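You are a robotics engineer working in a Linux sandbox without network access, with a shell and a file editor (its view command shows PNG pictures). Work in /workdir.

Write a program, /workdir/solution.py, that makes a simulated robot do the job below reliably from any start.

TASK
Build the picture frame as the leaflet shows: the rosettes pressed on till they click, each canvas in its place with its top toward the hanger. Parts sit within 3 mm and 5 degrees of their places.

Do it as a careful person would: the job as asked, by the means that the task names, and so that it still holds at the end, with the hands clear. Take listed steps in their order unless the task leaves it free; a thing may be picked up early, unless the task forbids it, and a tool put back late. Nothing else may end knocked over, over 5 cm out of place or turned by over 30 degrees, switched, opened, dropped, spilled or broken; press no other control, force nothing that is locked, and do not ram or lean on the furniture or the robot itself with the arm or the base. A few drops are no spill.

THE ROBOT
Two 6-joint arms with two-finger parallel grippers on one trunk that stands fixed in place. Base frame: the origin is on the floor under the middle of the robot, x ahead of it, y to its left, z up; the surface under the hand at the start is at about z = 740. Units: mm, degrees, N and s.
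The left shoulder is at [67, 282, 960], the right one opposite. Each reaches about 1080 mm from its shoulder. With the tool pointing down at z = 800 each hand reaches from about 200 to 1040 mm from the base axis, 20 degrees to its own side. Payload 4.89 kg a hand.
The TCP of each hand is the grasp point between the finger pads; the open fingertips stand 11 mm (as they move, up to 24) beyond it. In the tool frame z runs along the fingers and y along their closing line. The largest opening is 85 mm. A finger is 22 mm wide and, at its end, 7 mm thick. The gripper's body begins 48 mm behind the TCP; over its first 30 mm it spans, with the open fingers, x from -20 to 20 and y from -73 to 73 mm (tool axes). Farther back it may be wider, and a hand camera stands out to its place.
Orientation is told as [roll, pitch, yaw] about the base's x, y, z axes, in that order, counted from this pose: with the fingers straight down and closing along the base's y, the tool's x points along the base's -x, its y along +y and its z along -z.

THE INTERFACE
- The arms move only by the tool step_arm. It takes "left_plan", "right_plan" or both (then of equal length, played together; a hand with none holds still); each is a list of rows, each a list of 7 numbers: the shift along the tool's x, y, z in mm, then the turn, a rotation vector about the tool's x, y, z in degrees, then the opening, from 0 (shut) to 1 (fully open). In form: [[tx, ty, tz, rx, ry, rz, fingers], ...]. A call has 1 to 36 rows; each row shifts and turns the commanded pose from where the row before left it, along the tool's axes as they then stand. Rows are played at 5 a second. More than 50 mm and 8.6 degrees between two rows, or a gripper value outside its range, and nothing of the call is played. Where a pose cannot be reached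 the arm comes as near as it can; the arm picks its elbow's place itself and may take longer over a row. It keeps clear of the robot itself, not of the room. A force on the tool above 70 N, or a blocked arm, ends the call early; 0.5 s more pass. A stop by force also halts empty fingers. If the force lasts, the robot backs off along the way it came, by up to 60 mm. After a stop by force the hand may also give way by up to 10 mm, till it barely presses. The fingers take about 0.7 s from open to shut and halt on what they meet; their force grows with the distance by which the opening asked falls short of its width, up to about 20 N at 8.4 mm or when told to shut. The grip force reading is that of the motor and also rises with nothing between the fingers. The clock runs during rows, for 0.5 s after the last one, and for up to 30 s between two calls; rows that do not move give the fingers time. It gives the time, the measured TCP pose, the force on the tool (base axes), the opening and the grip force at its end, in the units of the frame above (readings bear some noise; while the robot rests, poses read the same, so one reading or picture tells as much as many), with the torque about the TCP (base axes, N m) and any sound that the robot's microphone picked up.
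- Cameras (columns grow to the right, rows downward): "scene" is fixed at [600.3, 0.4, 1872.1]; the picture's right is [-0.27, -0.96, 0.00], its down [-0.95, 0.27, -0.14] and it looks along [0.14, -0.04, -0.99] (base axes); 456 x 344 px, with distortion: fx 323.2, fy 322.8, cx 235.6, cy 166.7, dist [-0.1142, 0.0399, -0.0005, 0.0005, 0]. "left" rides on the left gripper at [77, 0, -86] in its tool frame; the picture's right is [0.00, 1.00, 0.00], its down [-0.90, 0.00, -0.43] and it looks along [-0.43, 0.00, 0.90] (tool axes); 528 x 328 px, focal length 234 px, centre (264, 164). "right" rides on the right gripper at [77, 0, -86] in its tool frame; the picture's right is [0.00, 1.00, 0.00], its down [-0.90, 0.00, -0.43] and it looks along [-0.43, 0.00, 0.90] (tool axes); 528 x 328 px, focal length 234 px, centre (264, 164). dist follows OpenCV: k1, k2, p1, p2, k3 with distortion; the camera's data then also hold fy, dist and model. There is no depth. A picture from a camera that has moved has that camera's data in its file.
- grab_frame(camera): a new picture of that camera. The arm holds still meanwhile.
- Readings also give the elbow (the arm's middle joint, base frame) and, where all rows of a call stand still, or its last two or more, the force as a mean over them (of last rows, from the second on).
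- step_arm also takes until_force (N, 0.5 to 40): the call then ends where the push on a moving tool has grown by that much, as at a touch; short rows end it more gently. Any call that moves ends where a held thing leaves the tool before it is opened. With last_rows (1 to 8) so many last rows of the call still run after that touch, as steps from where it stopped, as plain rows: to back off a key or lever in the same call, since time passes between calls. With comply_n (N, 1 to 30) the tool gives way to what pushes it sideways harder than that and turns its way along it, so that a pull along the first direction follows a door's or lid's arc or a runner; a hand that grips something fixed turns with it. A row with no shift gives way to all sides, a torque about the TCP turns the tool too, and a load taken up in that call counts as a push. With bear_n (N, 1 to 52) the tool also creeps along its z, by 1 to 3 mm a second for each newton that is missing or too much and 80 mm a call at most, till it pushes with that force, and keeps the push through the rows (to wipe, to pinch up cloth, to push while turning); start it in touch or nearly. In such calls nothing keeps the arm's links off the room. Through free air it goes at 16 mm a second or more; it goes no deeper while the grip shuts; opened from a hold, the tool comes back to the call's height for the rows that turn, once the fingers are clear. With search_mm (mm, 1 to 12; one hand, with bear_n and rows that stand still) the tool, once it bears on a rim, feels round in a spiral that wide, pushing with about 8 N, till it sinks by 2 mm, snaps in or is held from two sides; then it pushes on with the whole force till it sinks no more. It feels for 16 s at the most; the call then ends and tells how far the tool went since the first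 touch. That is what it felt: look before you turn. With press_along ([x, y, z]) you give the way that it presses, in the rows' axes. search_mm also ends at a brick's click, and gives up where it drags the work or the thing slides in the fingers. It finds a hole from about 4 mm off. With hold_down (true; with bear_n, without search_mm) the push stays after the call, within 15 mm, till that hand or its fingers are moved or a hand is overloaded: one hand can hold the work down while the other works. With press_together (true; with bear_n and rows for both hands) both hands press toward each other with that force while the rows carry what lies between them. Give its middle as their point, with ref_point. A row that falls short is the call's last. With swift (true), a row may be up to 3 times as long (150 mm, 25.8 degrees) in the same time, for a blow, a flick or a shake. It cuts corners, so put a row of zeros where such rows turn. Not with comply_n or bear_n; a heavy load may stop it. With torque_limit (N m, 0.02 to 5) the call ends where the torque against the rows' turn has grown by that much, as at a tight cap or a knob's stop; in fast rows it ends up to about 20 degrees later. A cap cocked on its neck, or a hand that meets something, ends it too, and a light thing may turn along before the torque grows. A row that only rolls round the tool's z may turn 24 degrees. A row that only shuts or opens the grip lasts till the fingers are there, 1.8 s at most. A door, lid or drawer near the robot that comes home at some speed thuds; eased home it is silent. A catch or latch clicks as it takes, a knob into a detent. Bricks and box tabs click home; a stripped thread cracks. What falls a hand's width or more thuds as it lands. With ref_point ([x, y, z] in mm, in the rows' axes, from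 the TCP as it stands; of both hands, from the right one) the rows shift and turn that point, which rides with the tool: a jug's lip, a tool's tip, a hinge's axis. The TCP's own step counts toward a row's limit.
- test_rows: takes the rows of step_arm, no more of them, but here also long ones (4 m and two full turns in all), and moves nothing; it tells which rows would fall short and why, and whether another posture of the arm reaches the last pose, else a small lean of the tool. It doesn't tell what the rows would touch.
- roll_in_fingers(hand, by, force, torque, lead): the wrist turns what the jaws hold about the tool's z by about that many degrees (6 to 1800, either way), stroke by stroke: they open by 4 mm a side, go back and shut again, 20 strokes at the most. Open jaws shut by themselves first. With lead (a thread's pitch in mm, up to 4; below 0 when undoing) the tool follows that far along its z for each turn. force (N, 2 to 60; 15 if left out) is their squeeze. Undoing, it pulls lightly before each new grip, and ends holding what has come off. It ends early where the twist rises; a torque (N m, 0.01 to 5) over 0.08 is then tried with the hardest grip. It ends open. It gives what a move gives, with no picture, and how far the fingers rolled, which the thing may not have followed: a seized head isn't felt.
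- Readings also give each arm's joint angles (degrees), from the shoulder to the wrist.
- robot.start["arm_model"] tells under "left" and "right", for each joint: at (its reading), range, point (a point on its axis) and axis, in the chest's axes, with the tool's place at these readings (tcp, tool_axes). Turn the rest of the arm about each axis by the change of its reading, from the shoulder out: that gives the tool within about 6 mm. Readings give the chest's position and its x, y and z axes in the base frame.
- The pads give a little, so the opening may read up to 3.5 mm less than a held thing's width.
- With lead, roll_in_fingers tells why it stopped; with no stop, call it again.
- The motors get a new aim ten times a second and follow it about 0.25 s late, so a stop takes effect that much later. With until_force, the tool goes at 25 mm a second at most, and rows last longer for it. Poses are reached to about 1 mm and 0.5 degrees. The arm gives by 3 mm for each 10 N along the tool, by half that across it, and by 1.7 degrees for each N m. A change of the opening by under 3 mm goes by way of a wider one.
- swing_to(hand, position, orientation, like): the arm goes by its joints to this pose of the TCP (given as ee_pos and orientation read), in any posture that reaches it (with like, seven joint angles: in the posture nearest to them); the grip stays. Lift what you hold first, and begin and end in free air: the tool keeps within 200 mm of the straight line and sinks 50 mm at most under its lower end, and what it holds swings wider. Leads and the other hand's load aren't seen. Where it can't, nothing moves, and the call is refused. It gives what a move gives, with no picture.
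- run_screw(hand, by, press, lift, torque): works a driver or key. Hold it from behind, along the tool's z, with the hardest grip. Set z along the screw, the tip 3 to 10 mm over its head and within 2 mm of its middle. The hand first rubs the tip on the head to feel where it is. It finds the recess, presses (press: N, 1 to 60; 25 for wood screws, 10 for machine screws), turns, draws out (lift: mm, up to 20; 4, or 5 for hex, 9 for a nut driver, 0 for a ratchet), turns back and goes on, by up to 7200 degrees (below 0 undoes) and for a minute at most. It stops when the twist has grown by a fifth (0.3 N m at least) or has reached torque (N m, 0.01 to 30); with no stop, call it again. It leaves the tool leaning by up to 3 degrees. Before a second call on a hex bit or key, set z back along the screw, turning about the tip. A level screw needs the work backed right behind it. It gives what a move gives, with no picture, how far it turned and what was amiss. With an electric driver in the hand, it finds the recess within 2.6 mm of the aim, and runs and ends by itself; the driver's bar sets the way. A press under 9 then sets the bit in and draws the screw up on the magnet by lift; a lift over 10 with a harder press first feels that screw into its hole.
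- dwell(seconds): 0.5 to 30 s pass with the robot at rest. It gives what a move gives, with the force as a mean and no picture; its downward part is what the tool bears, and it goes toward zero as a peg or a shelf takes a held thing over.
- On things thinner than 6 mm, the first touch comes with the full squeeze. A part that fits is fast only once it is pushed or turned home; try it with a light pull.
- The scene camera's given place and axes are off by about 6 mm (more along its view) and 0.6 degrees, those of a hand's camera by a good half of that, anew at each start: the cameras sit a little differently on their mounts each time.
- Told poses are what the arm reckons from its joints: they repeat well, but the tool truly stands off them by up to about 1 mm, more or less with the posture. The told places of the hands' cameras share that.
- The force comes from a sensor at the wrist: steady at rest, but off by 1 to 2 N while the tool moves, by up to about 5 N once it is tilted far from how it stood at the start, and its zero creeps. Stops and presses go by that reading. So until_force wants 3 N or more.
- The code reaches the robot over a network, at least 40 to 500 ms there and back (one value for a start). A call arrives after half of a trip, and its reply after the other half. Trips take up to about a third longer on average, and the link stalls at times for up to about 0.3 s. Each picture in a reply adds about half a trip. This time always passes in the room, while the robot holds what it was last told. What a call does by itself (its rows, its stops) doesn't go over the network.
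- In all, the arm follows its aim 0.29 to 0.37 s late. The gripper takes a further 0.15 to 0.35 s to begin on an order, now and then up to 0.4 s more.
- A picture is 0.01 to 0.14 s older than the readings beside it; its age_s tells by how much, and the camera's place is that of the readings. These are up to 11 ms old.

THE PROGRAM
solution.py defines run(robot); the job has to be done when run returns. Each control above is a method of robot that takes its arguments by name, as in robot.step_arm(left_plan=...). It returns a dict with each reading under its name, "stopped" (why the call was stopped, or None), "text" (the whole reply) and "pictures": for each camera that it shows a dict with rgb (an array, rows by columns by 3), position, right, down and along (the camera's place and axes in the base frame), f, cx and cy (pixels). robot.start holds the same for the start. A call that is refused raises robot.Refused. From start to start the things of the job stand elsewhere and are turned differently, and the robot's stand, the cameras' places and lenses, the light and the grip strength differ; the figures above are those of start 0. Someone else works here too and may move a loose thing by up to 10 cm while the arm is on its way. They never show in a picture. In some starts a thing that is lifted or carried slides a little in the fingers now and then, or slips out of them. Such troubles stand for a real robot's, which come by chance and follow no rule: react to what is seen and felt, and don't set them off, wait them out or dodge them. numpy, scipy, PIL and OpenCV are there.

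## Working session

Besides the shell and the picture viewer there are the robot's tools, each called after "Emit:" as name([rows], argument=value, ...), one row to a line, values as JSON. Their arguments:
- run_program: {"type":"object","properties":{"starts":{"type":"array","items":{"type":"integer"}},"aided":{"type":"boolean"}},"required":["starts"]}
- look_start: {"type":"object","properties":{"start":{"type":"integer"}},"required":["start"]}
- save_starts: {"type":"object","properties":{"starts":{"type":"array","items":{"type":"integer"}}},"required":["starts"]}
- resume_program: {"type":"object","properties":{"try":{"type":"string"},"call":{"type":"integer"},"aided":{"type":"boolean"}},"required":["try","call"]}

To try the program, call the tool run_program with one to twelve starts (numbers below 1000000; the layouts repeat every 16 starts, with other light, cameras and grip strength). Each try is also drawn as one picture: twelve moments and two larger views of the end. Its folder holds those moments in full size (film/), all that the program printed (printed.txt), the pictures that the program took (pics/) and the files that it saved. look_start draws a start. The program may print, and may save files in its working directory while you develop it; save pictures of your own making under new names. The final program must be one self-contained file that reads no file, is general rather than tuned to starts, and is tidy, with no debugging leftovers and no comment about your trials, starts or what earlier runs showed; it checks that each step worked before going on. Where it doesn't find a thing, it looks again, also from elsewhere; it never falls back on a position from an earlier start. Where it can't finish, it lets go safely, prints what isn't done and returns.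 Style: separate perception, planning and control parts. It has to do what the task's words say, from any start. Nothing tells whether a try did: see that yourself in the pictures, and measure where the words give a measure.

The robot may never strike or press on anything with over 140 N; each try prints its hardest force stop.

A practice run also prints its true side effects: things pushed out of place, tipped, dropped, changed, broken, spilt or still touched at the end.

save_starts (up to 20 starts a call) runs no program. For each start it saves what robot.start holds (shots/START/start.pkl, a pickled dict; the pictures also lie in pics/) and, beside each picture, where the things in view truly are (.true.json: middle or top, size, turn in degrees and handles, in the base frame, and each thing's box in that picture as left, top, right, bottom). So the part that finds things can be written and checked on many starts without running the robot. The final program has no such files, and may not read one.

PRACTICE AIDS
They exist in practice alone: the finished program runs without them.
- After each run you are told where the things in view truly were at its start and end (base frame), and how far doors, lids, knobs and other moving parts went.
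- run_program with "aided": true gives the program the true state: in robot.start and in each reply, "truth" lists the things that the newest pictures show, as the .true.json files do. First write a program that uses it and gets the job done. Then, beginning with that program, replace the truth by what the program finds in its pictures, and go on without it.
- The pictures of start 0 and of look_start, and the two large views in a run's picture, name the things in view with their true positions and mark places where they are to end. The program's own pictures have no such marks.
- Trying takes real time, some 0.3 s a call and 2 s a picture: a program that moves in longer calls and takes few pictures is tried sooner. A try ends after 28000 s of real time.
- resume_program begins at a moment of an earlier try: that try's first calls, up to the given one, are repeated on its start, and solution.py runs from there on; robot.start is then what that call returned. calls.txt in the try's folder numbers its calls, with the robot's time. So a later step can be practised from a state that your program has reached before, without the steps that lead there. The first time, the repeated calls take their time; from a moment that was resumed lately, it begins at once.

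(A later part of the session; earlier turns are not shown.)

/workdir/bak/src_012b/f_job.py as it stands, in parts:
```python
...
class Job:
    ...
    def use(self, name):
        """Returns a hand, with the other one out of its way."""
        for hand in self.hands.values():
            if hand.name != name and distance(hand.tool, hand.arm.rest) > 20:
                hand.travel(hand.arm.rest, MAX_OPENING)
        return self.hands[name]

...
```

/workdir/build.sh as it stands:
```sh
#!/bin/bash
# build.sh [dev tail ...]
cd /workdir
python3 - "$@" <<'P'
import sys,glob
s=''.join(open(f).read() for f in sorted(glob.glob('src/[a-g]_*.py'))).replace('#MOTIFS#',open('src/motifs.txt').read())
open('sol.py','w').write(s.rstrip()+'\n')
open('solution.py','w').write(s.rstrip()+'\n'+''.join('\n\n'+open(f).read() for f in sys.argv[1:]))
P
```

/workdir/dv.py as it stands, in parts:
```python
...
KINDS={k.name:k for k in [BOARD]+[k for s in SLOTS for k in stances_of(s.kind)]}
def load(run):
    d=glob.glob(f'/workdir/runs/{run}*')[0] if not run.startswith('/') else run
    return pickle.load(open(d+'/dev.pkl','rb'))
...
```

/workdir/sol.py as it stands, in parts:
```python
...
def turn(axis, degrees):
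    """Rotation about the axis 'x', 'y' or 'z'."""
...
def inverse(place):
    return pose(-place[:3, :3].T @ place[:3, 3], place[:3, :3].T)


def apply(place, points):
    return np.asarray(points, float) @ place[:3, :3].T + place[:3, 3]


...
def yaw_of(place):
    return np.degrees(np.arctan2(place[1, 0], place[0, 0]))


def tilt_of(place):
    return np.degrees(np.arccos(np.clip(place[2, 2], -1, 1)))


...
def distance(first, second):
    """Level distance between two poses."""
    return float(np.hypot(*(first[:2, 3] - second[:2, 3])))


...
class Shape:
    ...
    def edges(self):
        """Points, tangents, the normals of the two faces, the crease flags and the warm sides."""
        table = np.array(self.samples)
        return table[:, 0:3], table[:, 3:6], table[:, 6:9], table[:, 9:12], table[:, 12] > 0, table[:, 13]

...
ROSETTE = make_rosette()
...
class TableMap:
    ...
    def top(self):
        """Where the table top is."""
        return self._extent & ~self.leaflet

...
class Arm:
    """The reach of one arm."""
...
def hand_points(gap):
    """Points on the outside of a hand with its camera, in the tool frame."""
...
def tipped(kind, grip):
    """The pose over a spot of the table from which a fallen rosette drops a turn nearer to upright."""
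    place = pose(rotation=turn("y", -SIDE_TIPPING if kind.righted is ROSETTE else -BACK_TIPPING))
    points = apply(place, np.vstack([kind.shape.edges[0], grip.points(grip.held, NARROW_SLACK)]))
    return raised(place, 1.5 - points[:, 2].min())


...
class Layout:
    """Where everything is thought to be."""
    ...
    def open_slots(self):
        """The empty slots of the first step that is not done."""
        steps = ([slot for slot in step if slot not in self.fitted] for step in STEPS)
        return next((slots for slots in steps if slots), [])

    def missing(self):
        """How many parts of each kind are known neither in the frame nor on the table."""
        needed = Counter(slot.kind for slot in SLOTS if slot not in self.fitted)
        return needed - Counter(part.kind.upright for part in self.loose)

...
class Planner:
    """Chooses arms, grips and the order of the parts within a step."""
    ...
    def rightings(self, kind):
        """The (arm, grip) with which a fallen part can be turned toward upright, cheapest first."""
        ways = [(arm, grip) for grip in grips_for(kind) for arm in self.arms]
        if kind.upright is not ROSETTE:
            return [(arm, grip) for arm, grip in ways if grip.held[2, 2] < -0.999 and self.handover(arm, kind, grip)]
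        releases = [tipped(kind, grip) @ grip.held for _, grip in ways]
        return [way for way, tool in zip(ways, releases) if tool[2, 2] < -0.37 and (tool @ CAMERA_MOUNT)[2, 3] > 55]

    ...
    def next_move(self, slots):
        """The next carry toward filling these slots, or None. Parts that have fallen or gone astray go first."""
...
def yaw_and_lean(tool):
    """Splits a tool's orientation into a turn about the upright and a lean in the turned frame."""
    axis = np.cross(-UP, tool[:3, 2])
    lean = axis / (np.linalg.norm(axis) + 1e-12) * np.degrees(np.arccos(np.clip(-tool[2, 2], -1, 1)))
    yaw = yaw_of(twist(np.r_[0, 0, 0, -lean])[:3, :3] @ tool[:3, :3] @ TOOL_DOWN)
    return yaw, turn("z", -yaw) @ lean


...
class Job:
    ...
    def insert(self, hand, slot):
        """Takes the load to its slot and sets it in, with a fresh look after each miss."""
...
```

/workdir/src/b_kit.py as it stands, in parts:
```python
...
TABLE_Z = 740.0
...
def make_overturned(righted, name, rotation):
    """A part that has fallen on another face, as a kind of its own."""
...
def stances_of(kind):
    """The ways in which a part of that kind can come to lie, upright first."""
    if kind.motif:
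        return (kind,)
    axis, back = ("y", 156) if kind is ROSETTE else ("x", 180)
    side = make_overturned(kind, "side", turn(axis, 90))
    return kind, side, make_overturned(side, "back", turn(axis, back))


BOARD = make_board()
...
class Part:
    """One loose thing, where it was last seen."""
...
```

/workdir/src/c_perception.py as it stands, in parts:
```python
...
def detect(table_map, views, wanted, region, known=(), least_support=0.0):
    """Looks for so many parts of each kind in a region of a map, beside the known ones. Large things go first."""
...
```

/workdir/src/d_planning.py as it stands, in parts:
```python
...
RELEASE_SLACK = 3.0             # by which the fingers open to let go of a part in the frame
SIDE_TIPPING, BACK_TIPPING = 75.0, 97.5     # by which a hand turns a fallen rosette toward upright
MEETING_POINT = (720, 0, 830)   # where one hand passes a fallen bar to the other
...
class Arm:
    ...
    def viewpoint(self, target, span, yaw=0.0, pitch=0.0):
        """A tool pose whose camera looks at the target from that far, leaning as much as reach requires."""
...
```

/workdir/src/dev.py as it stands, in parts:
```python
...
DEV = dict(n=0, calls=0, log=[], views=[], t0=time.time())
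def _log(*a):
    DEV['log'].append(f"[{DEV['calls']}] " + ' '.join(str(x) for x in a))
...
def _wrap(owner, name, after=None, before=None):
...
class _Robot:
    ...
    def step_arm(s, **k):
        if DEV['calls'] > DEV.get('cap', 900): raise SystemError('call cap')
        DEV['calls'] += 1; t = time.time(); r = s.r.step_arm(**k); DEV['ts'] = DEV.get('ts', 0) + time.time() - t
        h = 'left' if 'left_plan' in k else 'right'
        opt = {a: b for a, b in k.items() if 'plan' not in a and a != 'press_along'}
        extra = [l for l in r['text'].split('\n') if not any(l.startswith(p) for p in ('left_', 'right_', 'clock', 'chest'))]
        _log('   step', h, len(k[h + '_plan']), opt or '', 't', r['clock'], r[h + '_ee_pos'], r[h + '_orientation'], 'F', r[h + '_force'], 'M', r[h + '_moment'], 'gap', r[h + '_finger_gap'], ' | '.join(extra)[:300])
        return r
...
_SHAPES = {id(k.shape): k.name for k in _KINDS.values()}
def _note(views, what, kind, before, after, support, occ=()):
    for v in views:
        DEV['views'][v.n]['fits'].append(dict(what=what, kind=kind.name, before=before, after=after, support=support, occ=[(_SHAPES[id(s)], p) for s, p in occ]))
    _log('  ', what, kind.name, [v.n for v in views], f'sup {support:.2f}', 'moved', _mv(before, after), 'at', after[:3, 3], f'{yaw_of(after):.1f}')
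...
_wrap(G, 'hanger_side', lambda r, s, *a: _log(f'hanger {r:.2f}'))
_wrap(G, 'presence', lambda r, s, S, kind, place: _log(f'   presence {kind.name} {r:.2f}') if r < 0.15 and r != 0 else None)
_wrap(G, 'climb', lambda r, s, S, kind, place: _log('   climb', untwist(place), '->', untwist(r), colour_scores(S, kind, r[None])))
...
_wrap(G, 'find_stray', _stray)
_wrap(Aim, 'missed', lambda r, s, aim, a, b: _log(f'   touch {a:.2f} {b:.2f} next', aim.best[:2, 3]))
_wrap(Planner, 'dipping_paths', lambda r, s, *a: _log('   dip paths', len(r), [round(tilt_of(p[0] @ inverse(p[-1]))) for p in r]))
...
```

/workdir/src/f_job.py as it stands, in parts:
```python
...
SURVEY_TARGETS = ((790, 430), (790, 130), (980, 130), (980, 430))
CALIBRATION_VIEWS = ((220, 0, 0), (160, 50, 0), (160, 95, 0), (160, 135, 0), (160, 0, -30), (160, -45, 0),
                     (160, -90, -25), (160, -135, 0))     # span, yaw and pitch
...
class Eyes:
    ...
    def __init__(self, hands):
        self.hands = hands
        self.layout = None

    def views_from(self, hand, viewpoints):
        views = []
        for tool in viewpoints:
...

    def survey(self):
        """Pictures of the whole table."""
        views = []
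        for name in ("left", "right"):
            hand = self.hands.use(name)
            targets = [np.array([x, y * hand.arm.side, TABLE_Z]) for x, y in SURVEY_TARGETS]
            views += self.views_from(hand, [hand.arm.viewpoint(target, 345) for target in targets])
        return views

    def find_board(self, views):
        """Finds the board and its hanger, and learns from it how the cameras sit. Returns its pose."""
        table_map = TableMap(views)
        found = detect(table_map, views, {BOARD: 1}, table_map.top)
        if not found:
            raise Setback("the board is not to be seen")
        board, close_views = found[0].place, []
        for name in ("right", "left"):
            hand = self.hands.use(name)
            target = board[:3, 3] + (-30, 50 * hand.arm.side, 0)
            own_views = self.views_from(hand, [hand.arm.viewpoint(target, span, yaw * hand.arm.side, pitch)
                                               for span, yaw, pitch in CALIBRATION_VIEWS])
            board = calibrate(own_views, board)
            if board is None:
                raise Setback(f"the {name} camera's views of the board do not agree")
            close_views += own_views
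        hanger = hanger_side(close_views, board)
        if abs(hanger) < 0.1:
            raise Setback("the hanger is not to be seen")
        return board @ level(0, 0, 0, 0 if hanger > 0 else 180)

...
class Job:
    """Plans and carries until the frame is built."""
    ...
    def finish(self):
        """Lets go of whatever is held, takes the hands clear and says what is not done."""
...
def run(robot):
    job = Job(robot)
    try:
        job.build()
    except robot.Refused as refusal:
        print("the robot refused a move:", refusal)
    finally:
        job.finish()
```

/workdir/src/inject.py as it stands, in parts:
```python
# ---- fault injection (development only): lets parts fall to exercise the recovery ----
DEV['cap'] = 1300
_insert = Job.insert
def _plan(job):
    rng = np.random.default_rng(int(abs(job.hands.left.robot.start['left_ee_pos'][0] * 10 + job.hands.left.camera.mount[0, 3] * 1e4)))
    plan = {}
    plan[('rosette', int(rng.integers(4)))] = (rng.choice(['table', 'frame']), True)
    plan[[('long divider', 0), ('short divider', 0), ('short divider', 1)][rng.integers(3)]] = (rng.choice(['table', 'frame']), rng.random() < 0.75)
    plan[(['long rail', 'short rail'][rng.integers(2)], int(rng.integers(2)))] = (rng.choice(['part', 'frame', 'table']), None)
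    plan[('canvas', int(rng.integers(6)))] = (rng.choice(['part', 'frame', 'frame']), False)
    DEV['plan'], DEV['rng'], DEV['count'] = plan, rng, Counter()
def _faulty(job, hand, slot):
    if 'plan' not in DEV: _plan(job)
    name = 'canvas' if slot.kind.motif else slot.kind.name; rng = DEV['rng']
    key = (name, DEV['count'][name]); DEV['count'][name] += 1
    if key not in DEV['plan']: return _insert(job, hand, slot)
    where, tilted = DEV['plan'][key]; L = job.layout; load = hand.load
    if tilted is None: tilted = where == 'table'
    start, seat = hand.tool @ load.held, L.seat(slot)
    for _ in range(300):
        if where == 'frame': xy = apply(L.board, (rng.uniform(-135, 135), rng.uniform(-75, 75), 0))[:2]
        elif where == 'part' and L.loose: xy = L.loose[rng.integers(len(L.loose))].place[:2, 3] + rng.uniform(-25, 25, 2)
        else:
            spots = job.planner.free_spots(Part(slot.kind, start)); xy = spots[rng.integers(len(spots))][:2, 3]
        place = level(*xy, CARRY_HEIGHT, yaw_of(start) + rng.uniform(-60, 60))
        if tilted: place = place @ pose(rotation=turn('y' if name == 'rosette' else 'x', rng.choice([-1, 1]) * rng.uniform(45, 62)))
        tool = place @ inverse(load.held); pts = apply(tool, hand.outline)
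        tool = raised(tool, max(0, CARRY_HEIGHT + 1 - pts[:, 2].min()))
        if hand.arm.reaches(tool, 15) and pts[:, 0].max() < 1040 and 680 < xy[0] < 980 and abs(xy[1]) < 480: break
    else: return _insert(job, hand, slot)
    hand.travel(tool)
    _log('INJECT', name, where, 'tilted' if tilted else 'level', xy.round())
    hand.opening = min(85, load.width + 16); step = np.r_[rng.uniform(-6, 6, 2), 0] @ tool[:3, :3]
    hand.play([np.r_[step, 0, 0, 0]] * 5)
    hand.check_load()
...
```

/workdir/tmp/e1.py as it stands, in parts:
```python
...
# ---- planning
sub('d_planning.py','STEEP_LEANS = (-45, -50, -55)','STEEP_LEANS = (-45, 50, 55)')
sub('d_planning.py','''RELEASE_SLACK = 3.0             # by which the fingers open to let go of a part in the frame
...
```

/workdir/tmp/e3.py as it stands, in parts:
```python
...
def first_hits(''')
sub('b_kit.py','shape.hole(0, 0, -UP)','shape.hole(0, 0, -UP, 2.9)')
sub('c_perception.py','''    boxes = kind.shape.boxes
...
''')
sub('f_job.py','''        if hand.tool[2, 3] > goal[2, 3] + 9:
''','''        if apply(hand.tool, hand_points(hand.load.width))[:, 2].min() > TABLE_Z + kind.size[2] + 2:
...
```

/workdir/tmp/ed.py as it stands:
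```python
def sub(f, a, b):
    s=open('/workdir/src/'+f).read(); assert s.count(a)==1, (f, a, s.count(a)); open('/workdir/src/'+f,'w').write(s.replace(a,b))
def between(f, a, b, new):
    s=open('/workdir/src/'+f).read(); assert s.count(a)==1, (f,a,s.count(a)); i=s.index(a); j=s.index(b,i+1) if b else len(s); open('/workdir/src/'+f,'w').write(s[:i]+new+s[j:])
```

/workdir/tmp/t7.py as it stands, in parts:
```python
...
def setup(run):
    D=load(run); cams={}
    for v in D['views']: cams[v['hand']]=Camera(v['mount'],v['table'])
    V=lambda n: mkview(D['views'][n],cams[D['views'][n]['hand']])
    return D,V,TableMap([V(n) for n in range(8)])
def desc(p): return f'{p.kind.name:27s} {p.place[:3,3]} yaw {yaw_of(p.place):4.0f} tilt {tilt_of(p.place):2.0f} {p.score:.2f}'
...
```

View /workdir/tmp/a.png

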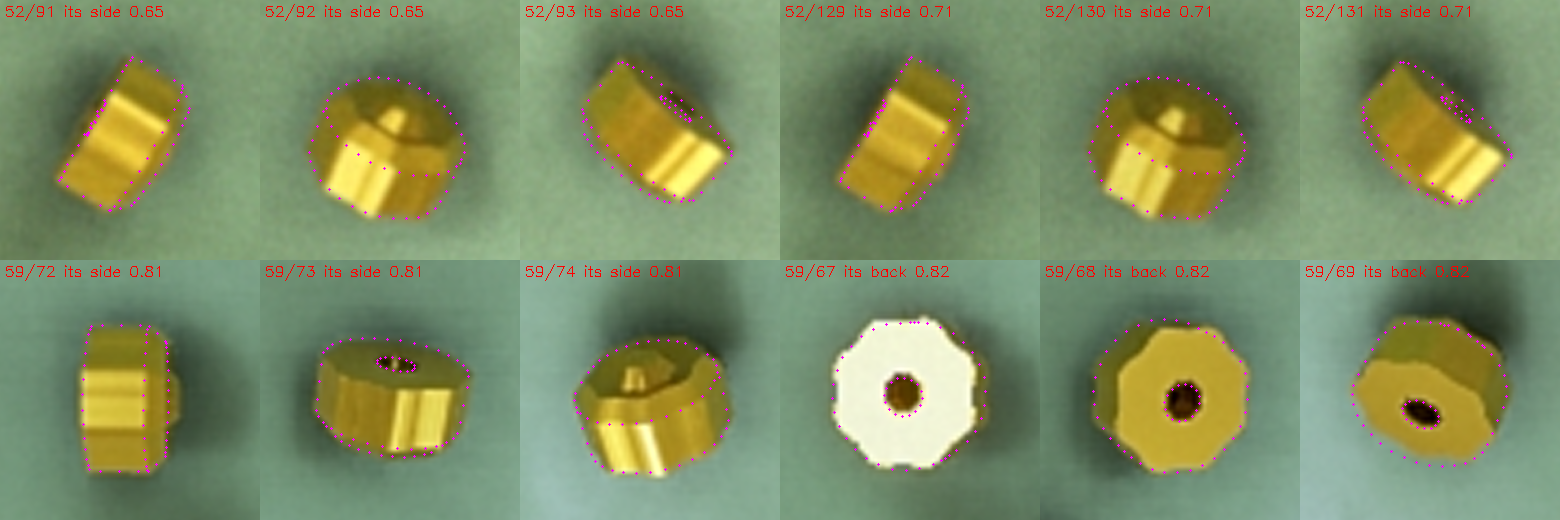

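```bash
cd /workdir && cat > tmp/t8.py <<'E'
"""initial detection + planner sanity on recorded runs"""
import sys,time; sys.path.insert(0,'/workdir'); sys.path.insert(0,'/workdir/tmp')
from t7 import *
def job(run):
    D,V,tm=setup(run); st=D['states'][min(D['states'])]; views=[V(n) for n in range(8)]
    L=Layout(st['board'],tm)
    found=detect(tm,views,L.missing(),tm.seen&tm.top,[Part(BOARD,L.board)])
    err=[min([distance(p.place,q) for n,q in st['loose'] if n==p.kind.name]+[99]) for p in found]
    L.loose=found
    start=pickle.load(open('/workdir/shots/0/start.pkl','rb')); P=Planner([Arm('left',start),Arm('right',start)],L)
    n=0; fer=0
    while L.open_slots() and n<40:
        m=P.next_move(L.open_slots()); n+=1
        if m is None: break
        L.loose.remove(m.part)
        if m.slot: L.fitted[m.slot]=m.slot.seat
        else: L.loose.append(Part(m.part.kind,m.spot)); fer+=1
    return f'{run} found {len(found)} (was {len(st["loose"])}) maxerr {max(err):.1f} minscore {min(p.score for p in found):.2f} fitted {len(L.fitted)} ferries {fer}'
if __name__=='__main__':
    for r in ('016_start52','016_start59'):
        for k,(n,p,s,o) in pickle.load(open(f'/workdir/tmp/re_{r}.pkl','rb')).items():
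            if n=='rosette on its side': print(k,round(tilt_of(p@KINDS[n].stance)))
    runs=[r[14:] for a in sys.argv[1:] for r in sorted(glob.glob(f'/workdir/runs/{a}*'))]
    with Pool(2) as p:
        for o in p.imap(job,runs): print(o,flush=True)
E
OMP_NUM_THREADS=1 OPENBLAS_NUM_THREADS=1 python3 tmp/t8.py 016 014 013
```

```text
(91, 92, 93) 79
(110, 111, 112) 82
(129, 130, 131) 83
(148, 149, 150) 83
(72, 73, 74) 85multiprocessing.pool.RemoteTraceback: 
"""
Traceback (most recent call last):
  File "/workdir/tmp/t8.py", line 18, in job
    return f'{run} found {len(found)} (was {len(st["loose"])}) maxerr {max(err):.1f} minscore {min(p.score for p in found):.2f} fitted {len(L.fitted)} ferries {fer}'
                                                                                               ~~~^^^^^^^^^^^^^^^^^^^^^^^^
ValueError: min() iterable argument is empty
"""

The above exception was the direct cause of the following exception:

Traceback (most recent call last):
  File "/workdir/tmp/t8.py", line 25, in <module>
    for o in p.imap(job,runs): print(o,flush=True)
             ~~~~~~^^^^^^^^^^
ValueError: min() iterable argument is empty
```

```bash
cd /workdir && python3 - <<'E'
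import sys; sys.path.insert(0,'tmp')
from t7 import *
D,V,tm=setup('016_start48'); st=D['states'][min(D['states'])]; views=[V(n) for n in range(8)]
L=Layout(st['board'],tm); print(L.missing().values(), tm.top.mean(), tm.seen.mean())
f=detect(tm,views,{ROSETTE:4},tm.seen&tm.top,[Part(BOARD,L.board)]); print([desc(p) for p in f])
print(len(detect(tm,views,L.missing(),tm.seen&tm.top,[Part(BOARD,L.board)])))
E
sed -n '/^def detect/,/^def upright/p' sol.py
```

```text
dict_values([2, 2, 4, 1, 2, 1, 1, 1, 1, 1, 1]) 0.7190182829888713 0.9141494435612083
['rosette                     [ 974.8 -495.   740. ] yaw   11 tilt  0 0.94', 'rosette                     [ 882.9 -435.7  740. ] yaw  -11 tilt  0 0.89', 'rosette                     [ 786.2 -267.3  740. ] yaw   -4 tilt  0 0.86', 'rosette                     [ 723.6 -267.4  740. ] yaw   11 tilt  0 0.82']
17
def detect(table_map, views, wanted, region, known=(), least_support=0.0):
    """Looks for so many parts of each kind in a region of a map, beside the known ones. Large things go first."""
    found = []
    for kind in sorted(wanted, key=lambda kind: -kind.size[0] * kind.size[1]):
        allowed = region.copy()
        for other in [*known, *found]:
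            allowed &= ~table_map.covered_by(other, kind.size[1] / 2 - 2)
        candidates = []
        for part in table_map.find(kind, allowed, wanted[kind] + 2):
            near = sorted(views, key=lambda view: -view.sees(apply(part.place, kind.shape.corners)).sum()
                          + distance(view.eye, part.place) / 1000)[:2]
            place, support = fit_lying(near, part, shift=8)
            if kind.motif:
                place = upright_canvas(near[0], kind, place)
            if support >= least_support:
                candidates.append(Part(kind, place, (2 * part.score + support) / 3))
        count = len(found) + wanted[kind]
        for part in sorted(candidates, key=lambda part: -part.score):
            if part.score > 0.5 and len(found) < count and table_map.lookup(allowed, part.place[:3, 3]):
                found.append(part)
                allowed &= ~table_map.covered_by(part, kind.size[1] / 2 - 2)
    return found


def upright_canvas(view, kind, place):
```

```bash
cd /workdir && sed -i 's/L.loose=found$/L.loose=list(found)/' tmp/t8.py && python3 - <<'E'
import sys; sys.path.insert(0,'tmp')
from ed import *
sub('b_kit.py','''    axis, back = ("y", 156) if kind is ROSETTE else ("x", 180)
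    side = make_overturned(kind, "side", turn(axis, 90))
    return kind, side, make_overturned(side, "back", turn(axis, back))''','''    axis, to_side, to_back = ("y", 84, 156) if kind is ROSETTE else ("x", 90, 180)
    side = make_overturned(kind, "side", turn(axis, to_side))
    return kind, side, make_overturned(side, "back", turn(axis, to_back))''')
E
./build.sh src/dev.py; OMP_NUM_THREADS=1 OPENBLAS_NUM_THREADS=1 python3 tmp/t8.py 016 014 013 | tail -29; python3 - <<'E'
from dv import *
start=pickle.load(open('/workdir/shots/0/start.pkl','rb')); P=Planner([Arm('left',start),Arm('right',start)],None)
for k in stances_of(ROSETTE)[1:]:
    print(k.name,np.round(k.size,1))
    for arm,g in P.rightings(k)[::2]:
        t=tipped(k,g)@g.held; pts=apply(t,hand_points(g.width)); low=pts[pts[:,2].argmin()]
        print('  ',np.round(yaw_and_lean(g.held)[0]),yaw_and_lean(g.held)[1].round(),'release',round(180-tilt_of(t)),'rosette low',apply(tipped(k,g),k.shape.edges[0])[:,2].min().round(1),'hand low',apply(inverse(t),low).round(),low[2].round(1))
E
```

```text
(72, 73, 74) 79
016_start48 found 17 (was 17) maxerr 0.0 minscore 0.67 fitted 17 ferries 4
016_start49 found 17 (was 17) maxerr 0.0 minscore 0.74 fitted 17 ferries 1
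016_start50 found 17 (was 17) maxerr 0.2 minscore 0.71 fitted 17 ferries 1
016_start51 found 17 (was 17) maxerr 0.1 minscore 0.56 fitted 17 ferries 1
016_start52 found 17 (was 17) maxerr 0.0 minscore 0.70 fitted 17 ferries 3
016_start54 found 17 (was 17) maxerr 0.2 minscore 0.70 fitted 17 ferries 1
016_start55 found 17 (was 17) maxerr 0.1 minscore 0.68 fitted 17 ferries 2
016_start56 found 17 (was 17) maxerr 0.0 minscore 0.68 fitted 17 ferries 1
016_start58 found 17 (was 17) maxerr 0.1 minscore 0.68 fitted 17 ferries 1
016_start59 found 17 (was 17) maxerr 0.0 minscore 0.74 fitted 17 ferries 1
014_start27 found 17 (was 17) maxerr 0.0 minscore 0.69 fitted 17 ferries 1
014_start28 found 17 (was 17) maxerr 0.0 minscore 0.65 fitted 17 ferries 1
014_start29 found 17 (was 17) maxerr 0.1 minscore 0.70 fitted 17 ferries 2
014_start30 found 17 (was 17) maxerr 0.0 minscore 0.67 fitted 17 ferries 2
014_start32 found 17 (was 17) maxerr 0.1 minscore 0.72 fitted 17 ferries 4
014_start33 found 17 (was 17) maxerr 0.0 minscore 0.69 fitted 17 ferries 1
014_start34 found 17 (was 17) maxerr 0.0 minscore 0.71 fitted 17 ferries 1
014_start37 found 17 (was 17) maxerr 0.0 minscore 0.73 fitted 17 ferries 2
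014_start40 found 17 (was 17) maxerr 0.0 minscore 0.69 fitted 17 ferries 1
014_start41 found 17 (was 17) maxerr 0.1 minscore 0.73 fitted 17 ferries 0
014_start42 found 17 (was 17) maxerr 0.0 minscore 0.67 fitted 17 ferries 1
014_start47 found 17 (was 17) maxerr 0.1 minscore 0.66 fitted 17 ferries 1
013_start16 found 17 (was 17) maxerr 0.2 minscore 0.68 fitted 17 ferries 4
013_start18 found 17 (was 17) maxerr 0.0 minscore 0.70 fitted 17 ferries 1
013_start19 found 17 (was 17) maxerr 0.1 minscore 0.64 fitted 17 ferries 1
013_start23 found 17 (was 17) maxerr 0.0 minscore 0.67 fitted 17 ferries 2
013_start24 found 17 (was 17) maxerr 0.0 minscore 0.68 fitted 17 ferries 1
013_start31 found 17 (was 17) maxerr 0.3 minscore 0.69 fitted 17 ferries 1
rosette on its side [13.  22.  22.6]
   180.0 [-0. -7.  0.] release 68 rosette low 8.2 hand low [-11.  13.  24.] 1.5
   180.0 [  0. -15.   0.] release 60 rosette low 8.6 hand low [-11.  13.  24.] 1.5
   180.0 [  0. -22.   0.] release 52 rosette low 8.7 hand low [-11.  13.  24.] 1.5
   180.0 [  0. -30.   0.] release 45 rosette low 8.5 hand low [-11.  13.  24.] 1.5
   0.0 [ 0. 45.  0.] release 30 rosette low 7.5 hand low [11. 13. 24.] 1.5
rosette on its back [23.4 22.  18. ]
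   180.0 [  0. -30.   0.] release 68 rosette low 4.8 hand low [-11.  13.  24.] 1.5
```

```bash
cd /workdir && python3 - <<'E'
import sys; sys.path.insert(0,'tmp')
from ed import *
f='f_job.py'
sub('d_planning.py','SIDE_TIPPING, BACK_TIPPING = 75.0, 97.5 ','SIDE_TIPPING, BACK_TIPPING = 60.0, 97.5 ')
sub(f,'''CALIBRATION_VIEWS =''','''SURVEY_VIEWS = ((345, 0), (320, 25), (330, -25))            # span and yaw, in turn
CALIBRATION_VIEWS =''')
sub(f,'''        self.layout = None

    def views_from''','''        self.layout = None
        self.survey_views = itertools.cycle(SURVEY_VIEWS)

    def views_from''')
between(f,'    def survey(self):','    def find_board','''    def survey(self):
        """Pictures of the whole table, from other places than the last time."""
        views, (span, yaw) = [], next(self.survey_views)
        for name in ("left", "right"):
            hand = self.hands.use(name)
            targets = [np.array([x, y * hand.arm.side, TABLE_Z]) for x, y in SURVEY_TARGETS]
            views += self.views_from(hand, [hand.arm.viewpoint(target, span, yaw) for target in targets])
        return views

''')
sub(f,'''    except robot.Refused as refusal:
        print("the robot refused a move:", refusal)
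    finally:
        job.finish()''','''    except Exception as error:
        print("the job was broken off:", repr(error))
    job.finish()''')
d='dev.py'
between(d,"_wrap(G, 'presence'","_wrap(Aim, 'missed'","""_wrap(Search, 'presence', lambda r, s, S, kind, place: _log(f'   presence {kind.name} {r:.2f}') if r < 0.1 and r != 0 and not DEV.get('quiet') else None)
def _quiet(*a, **k): DEV['quiet'] = DEV.get('quiet', 0) + 1
def _stray(r, s, S, kind, middles):
    DEV['quiet'] -= 1
    DEV.setdefault('strays', []).append(dict(views=[v.n for v in S.views], kind=kind.name, occ=[(_SHAPES[id(a)], p) for a, p in S.bodies], middles=middles.astype('f4')))
    _log('STRAY', kind.name, [v.n for v in S.views], [(p.kind.name, p.place[:3, 3], round(yaw_of(p.place)), 'tilt', round(tilt_of(p.place)), round(float(p.score), 2)) for p in r])
def _stance(r, s, S, part):
    DEV['quiet'] -= 1
    DEV.setdefault('stances', []).append(dict(views=[v.n for v in S.views], kind=part.kind.name, place=part.place, occ=[(_SHAPES[id(a)], p) for a, p in S.bodies], result=(r.kind.name, r.place, r.score)))
    if not DEV['quiet']: _log('STANCE', r.kind.name, [v.n for v in S.views], r.place[:2, 3].round(), f'z{r.place[2, 3] - 740:.1f} tilt {tilt_of(r.place):.0f} {r.score:.2f}')
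    for v in S.views: DEV['views'][v.n]['fits'].append(dict(what='stance', kind=r.kind.name, before=part.place, after=r.place, support=r.score, occ=DEV['stances'][-1]['occ']))
_wrap(Search, 'lie_of', _stance, _quiet)
_wrap(Search, 'strays', _stray, _quiet)
_build = Job.build
def _build_logged(job):
    try: _build(job)
    except Exception:
        _log(traceback.format_exc()); print(traceback.format_exc()[-700:]); raise
Job.build = _build_logged
""")
sub(d,"def _note(views, what, kind, before, after, support, occ=()):\n","def _note(views, what, kind, before, after, support, occ=()):\n    if DEV.get('quiet'): return\n")
sub(d,"if DEV['calls'] > DEV.get('cap', 900): raise SystemError('call cap')","if DEV['calls'] > (1300 if 'truth' in s.start else 1000): raise SystemError('call cap')")
sub('inject.py',"DEV['cap'] = 1300\n","")
sub('inject.py',"    if 'plan' not in DEV: _plan(job)\n","    if 'truth' not in hand.robot.start: return _insert(job, hand, slot)\n    if 'plan' not in DEV: _plan(job)\n")
E
./build.sh src/dev.py src/inject.py; python3 -c "import solution; print('ok')"; cat ev.sh; python3 - <<'E'
from dv import *
start=pickle.load(open('/workdir/shots/0/start.pkl','rb'))
for n in ('left','right'):
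    a=Arm(n,start); print([[a.viewpoint(np.array([x,y*a.side,740.]),s,w) is not None for x,y in SURVEY_TARGETS] for s,w in SURVEY_VIEWS])
E
cp -r src bak/src_017
```

```text
ok
#!/bin/bash
# ev.sh RUN : events after each trouble
grep -E "CARRY|SETBACK|STRAY|STANCE|INJECT|detect|Error" runs/$1*/log.txt | sed -E 's/array|np\.[a-z_0-9]+//g; s/[()]//g; s/ +/ /g; s/ slack [0-9.]+//; s/ cost.*//; s/ side-?0//' | awk '/INJECT|SETBACK/{p=2; if(last)print last; last=""} /CARRY/{ if(p>0){print; p--; last=""} else last=$0; next} NR>2{print; if(p<1)p=1}' | cut -c1-${W:-170}
[[True, True, True, True], [True, True, True, True], [True, True, True, True]]
[[True, True, True, True], [True, True, True, True], [True, True, True, True]]
```

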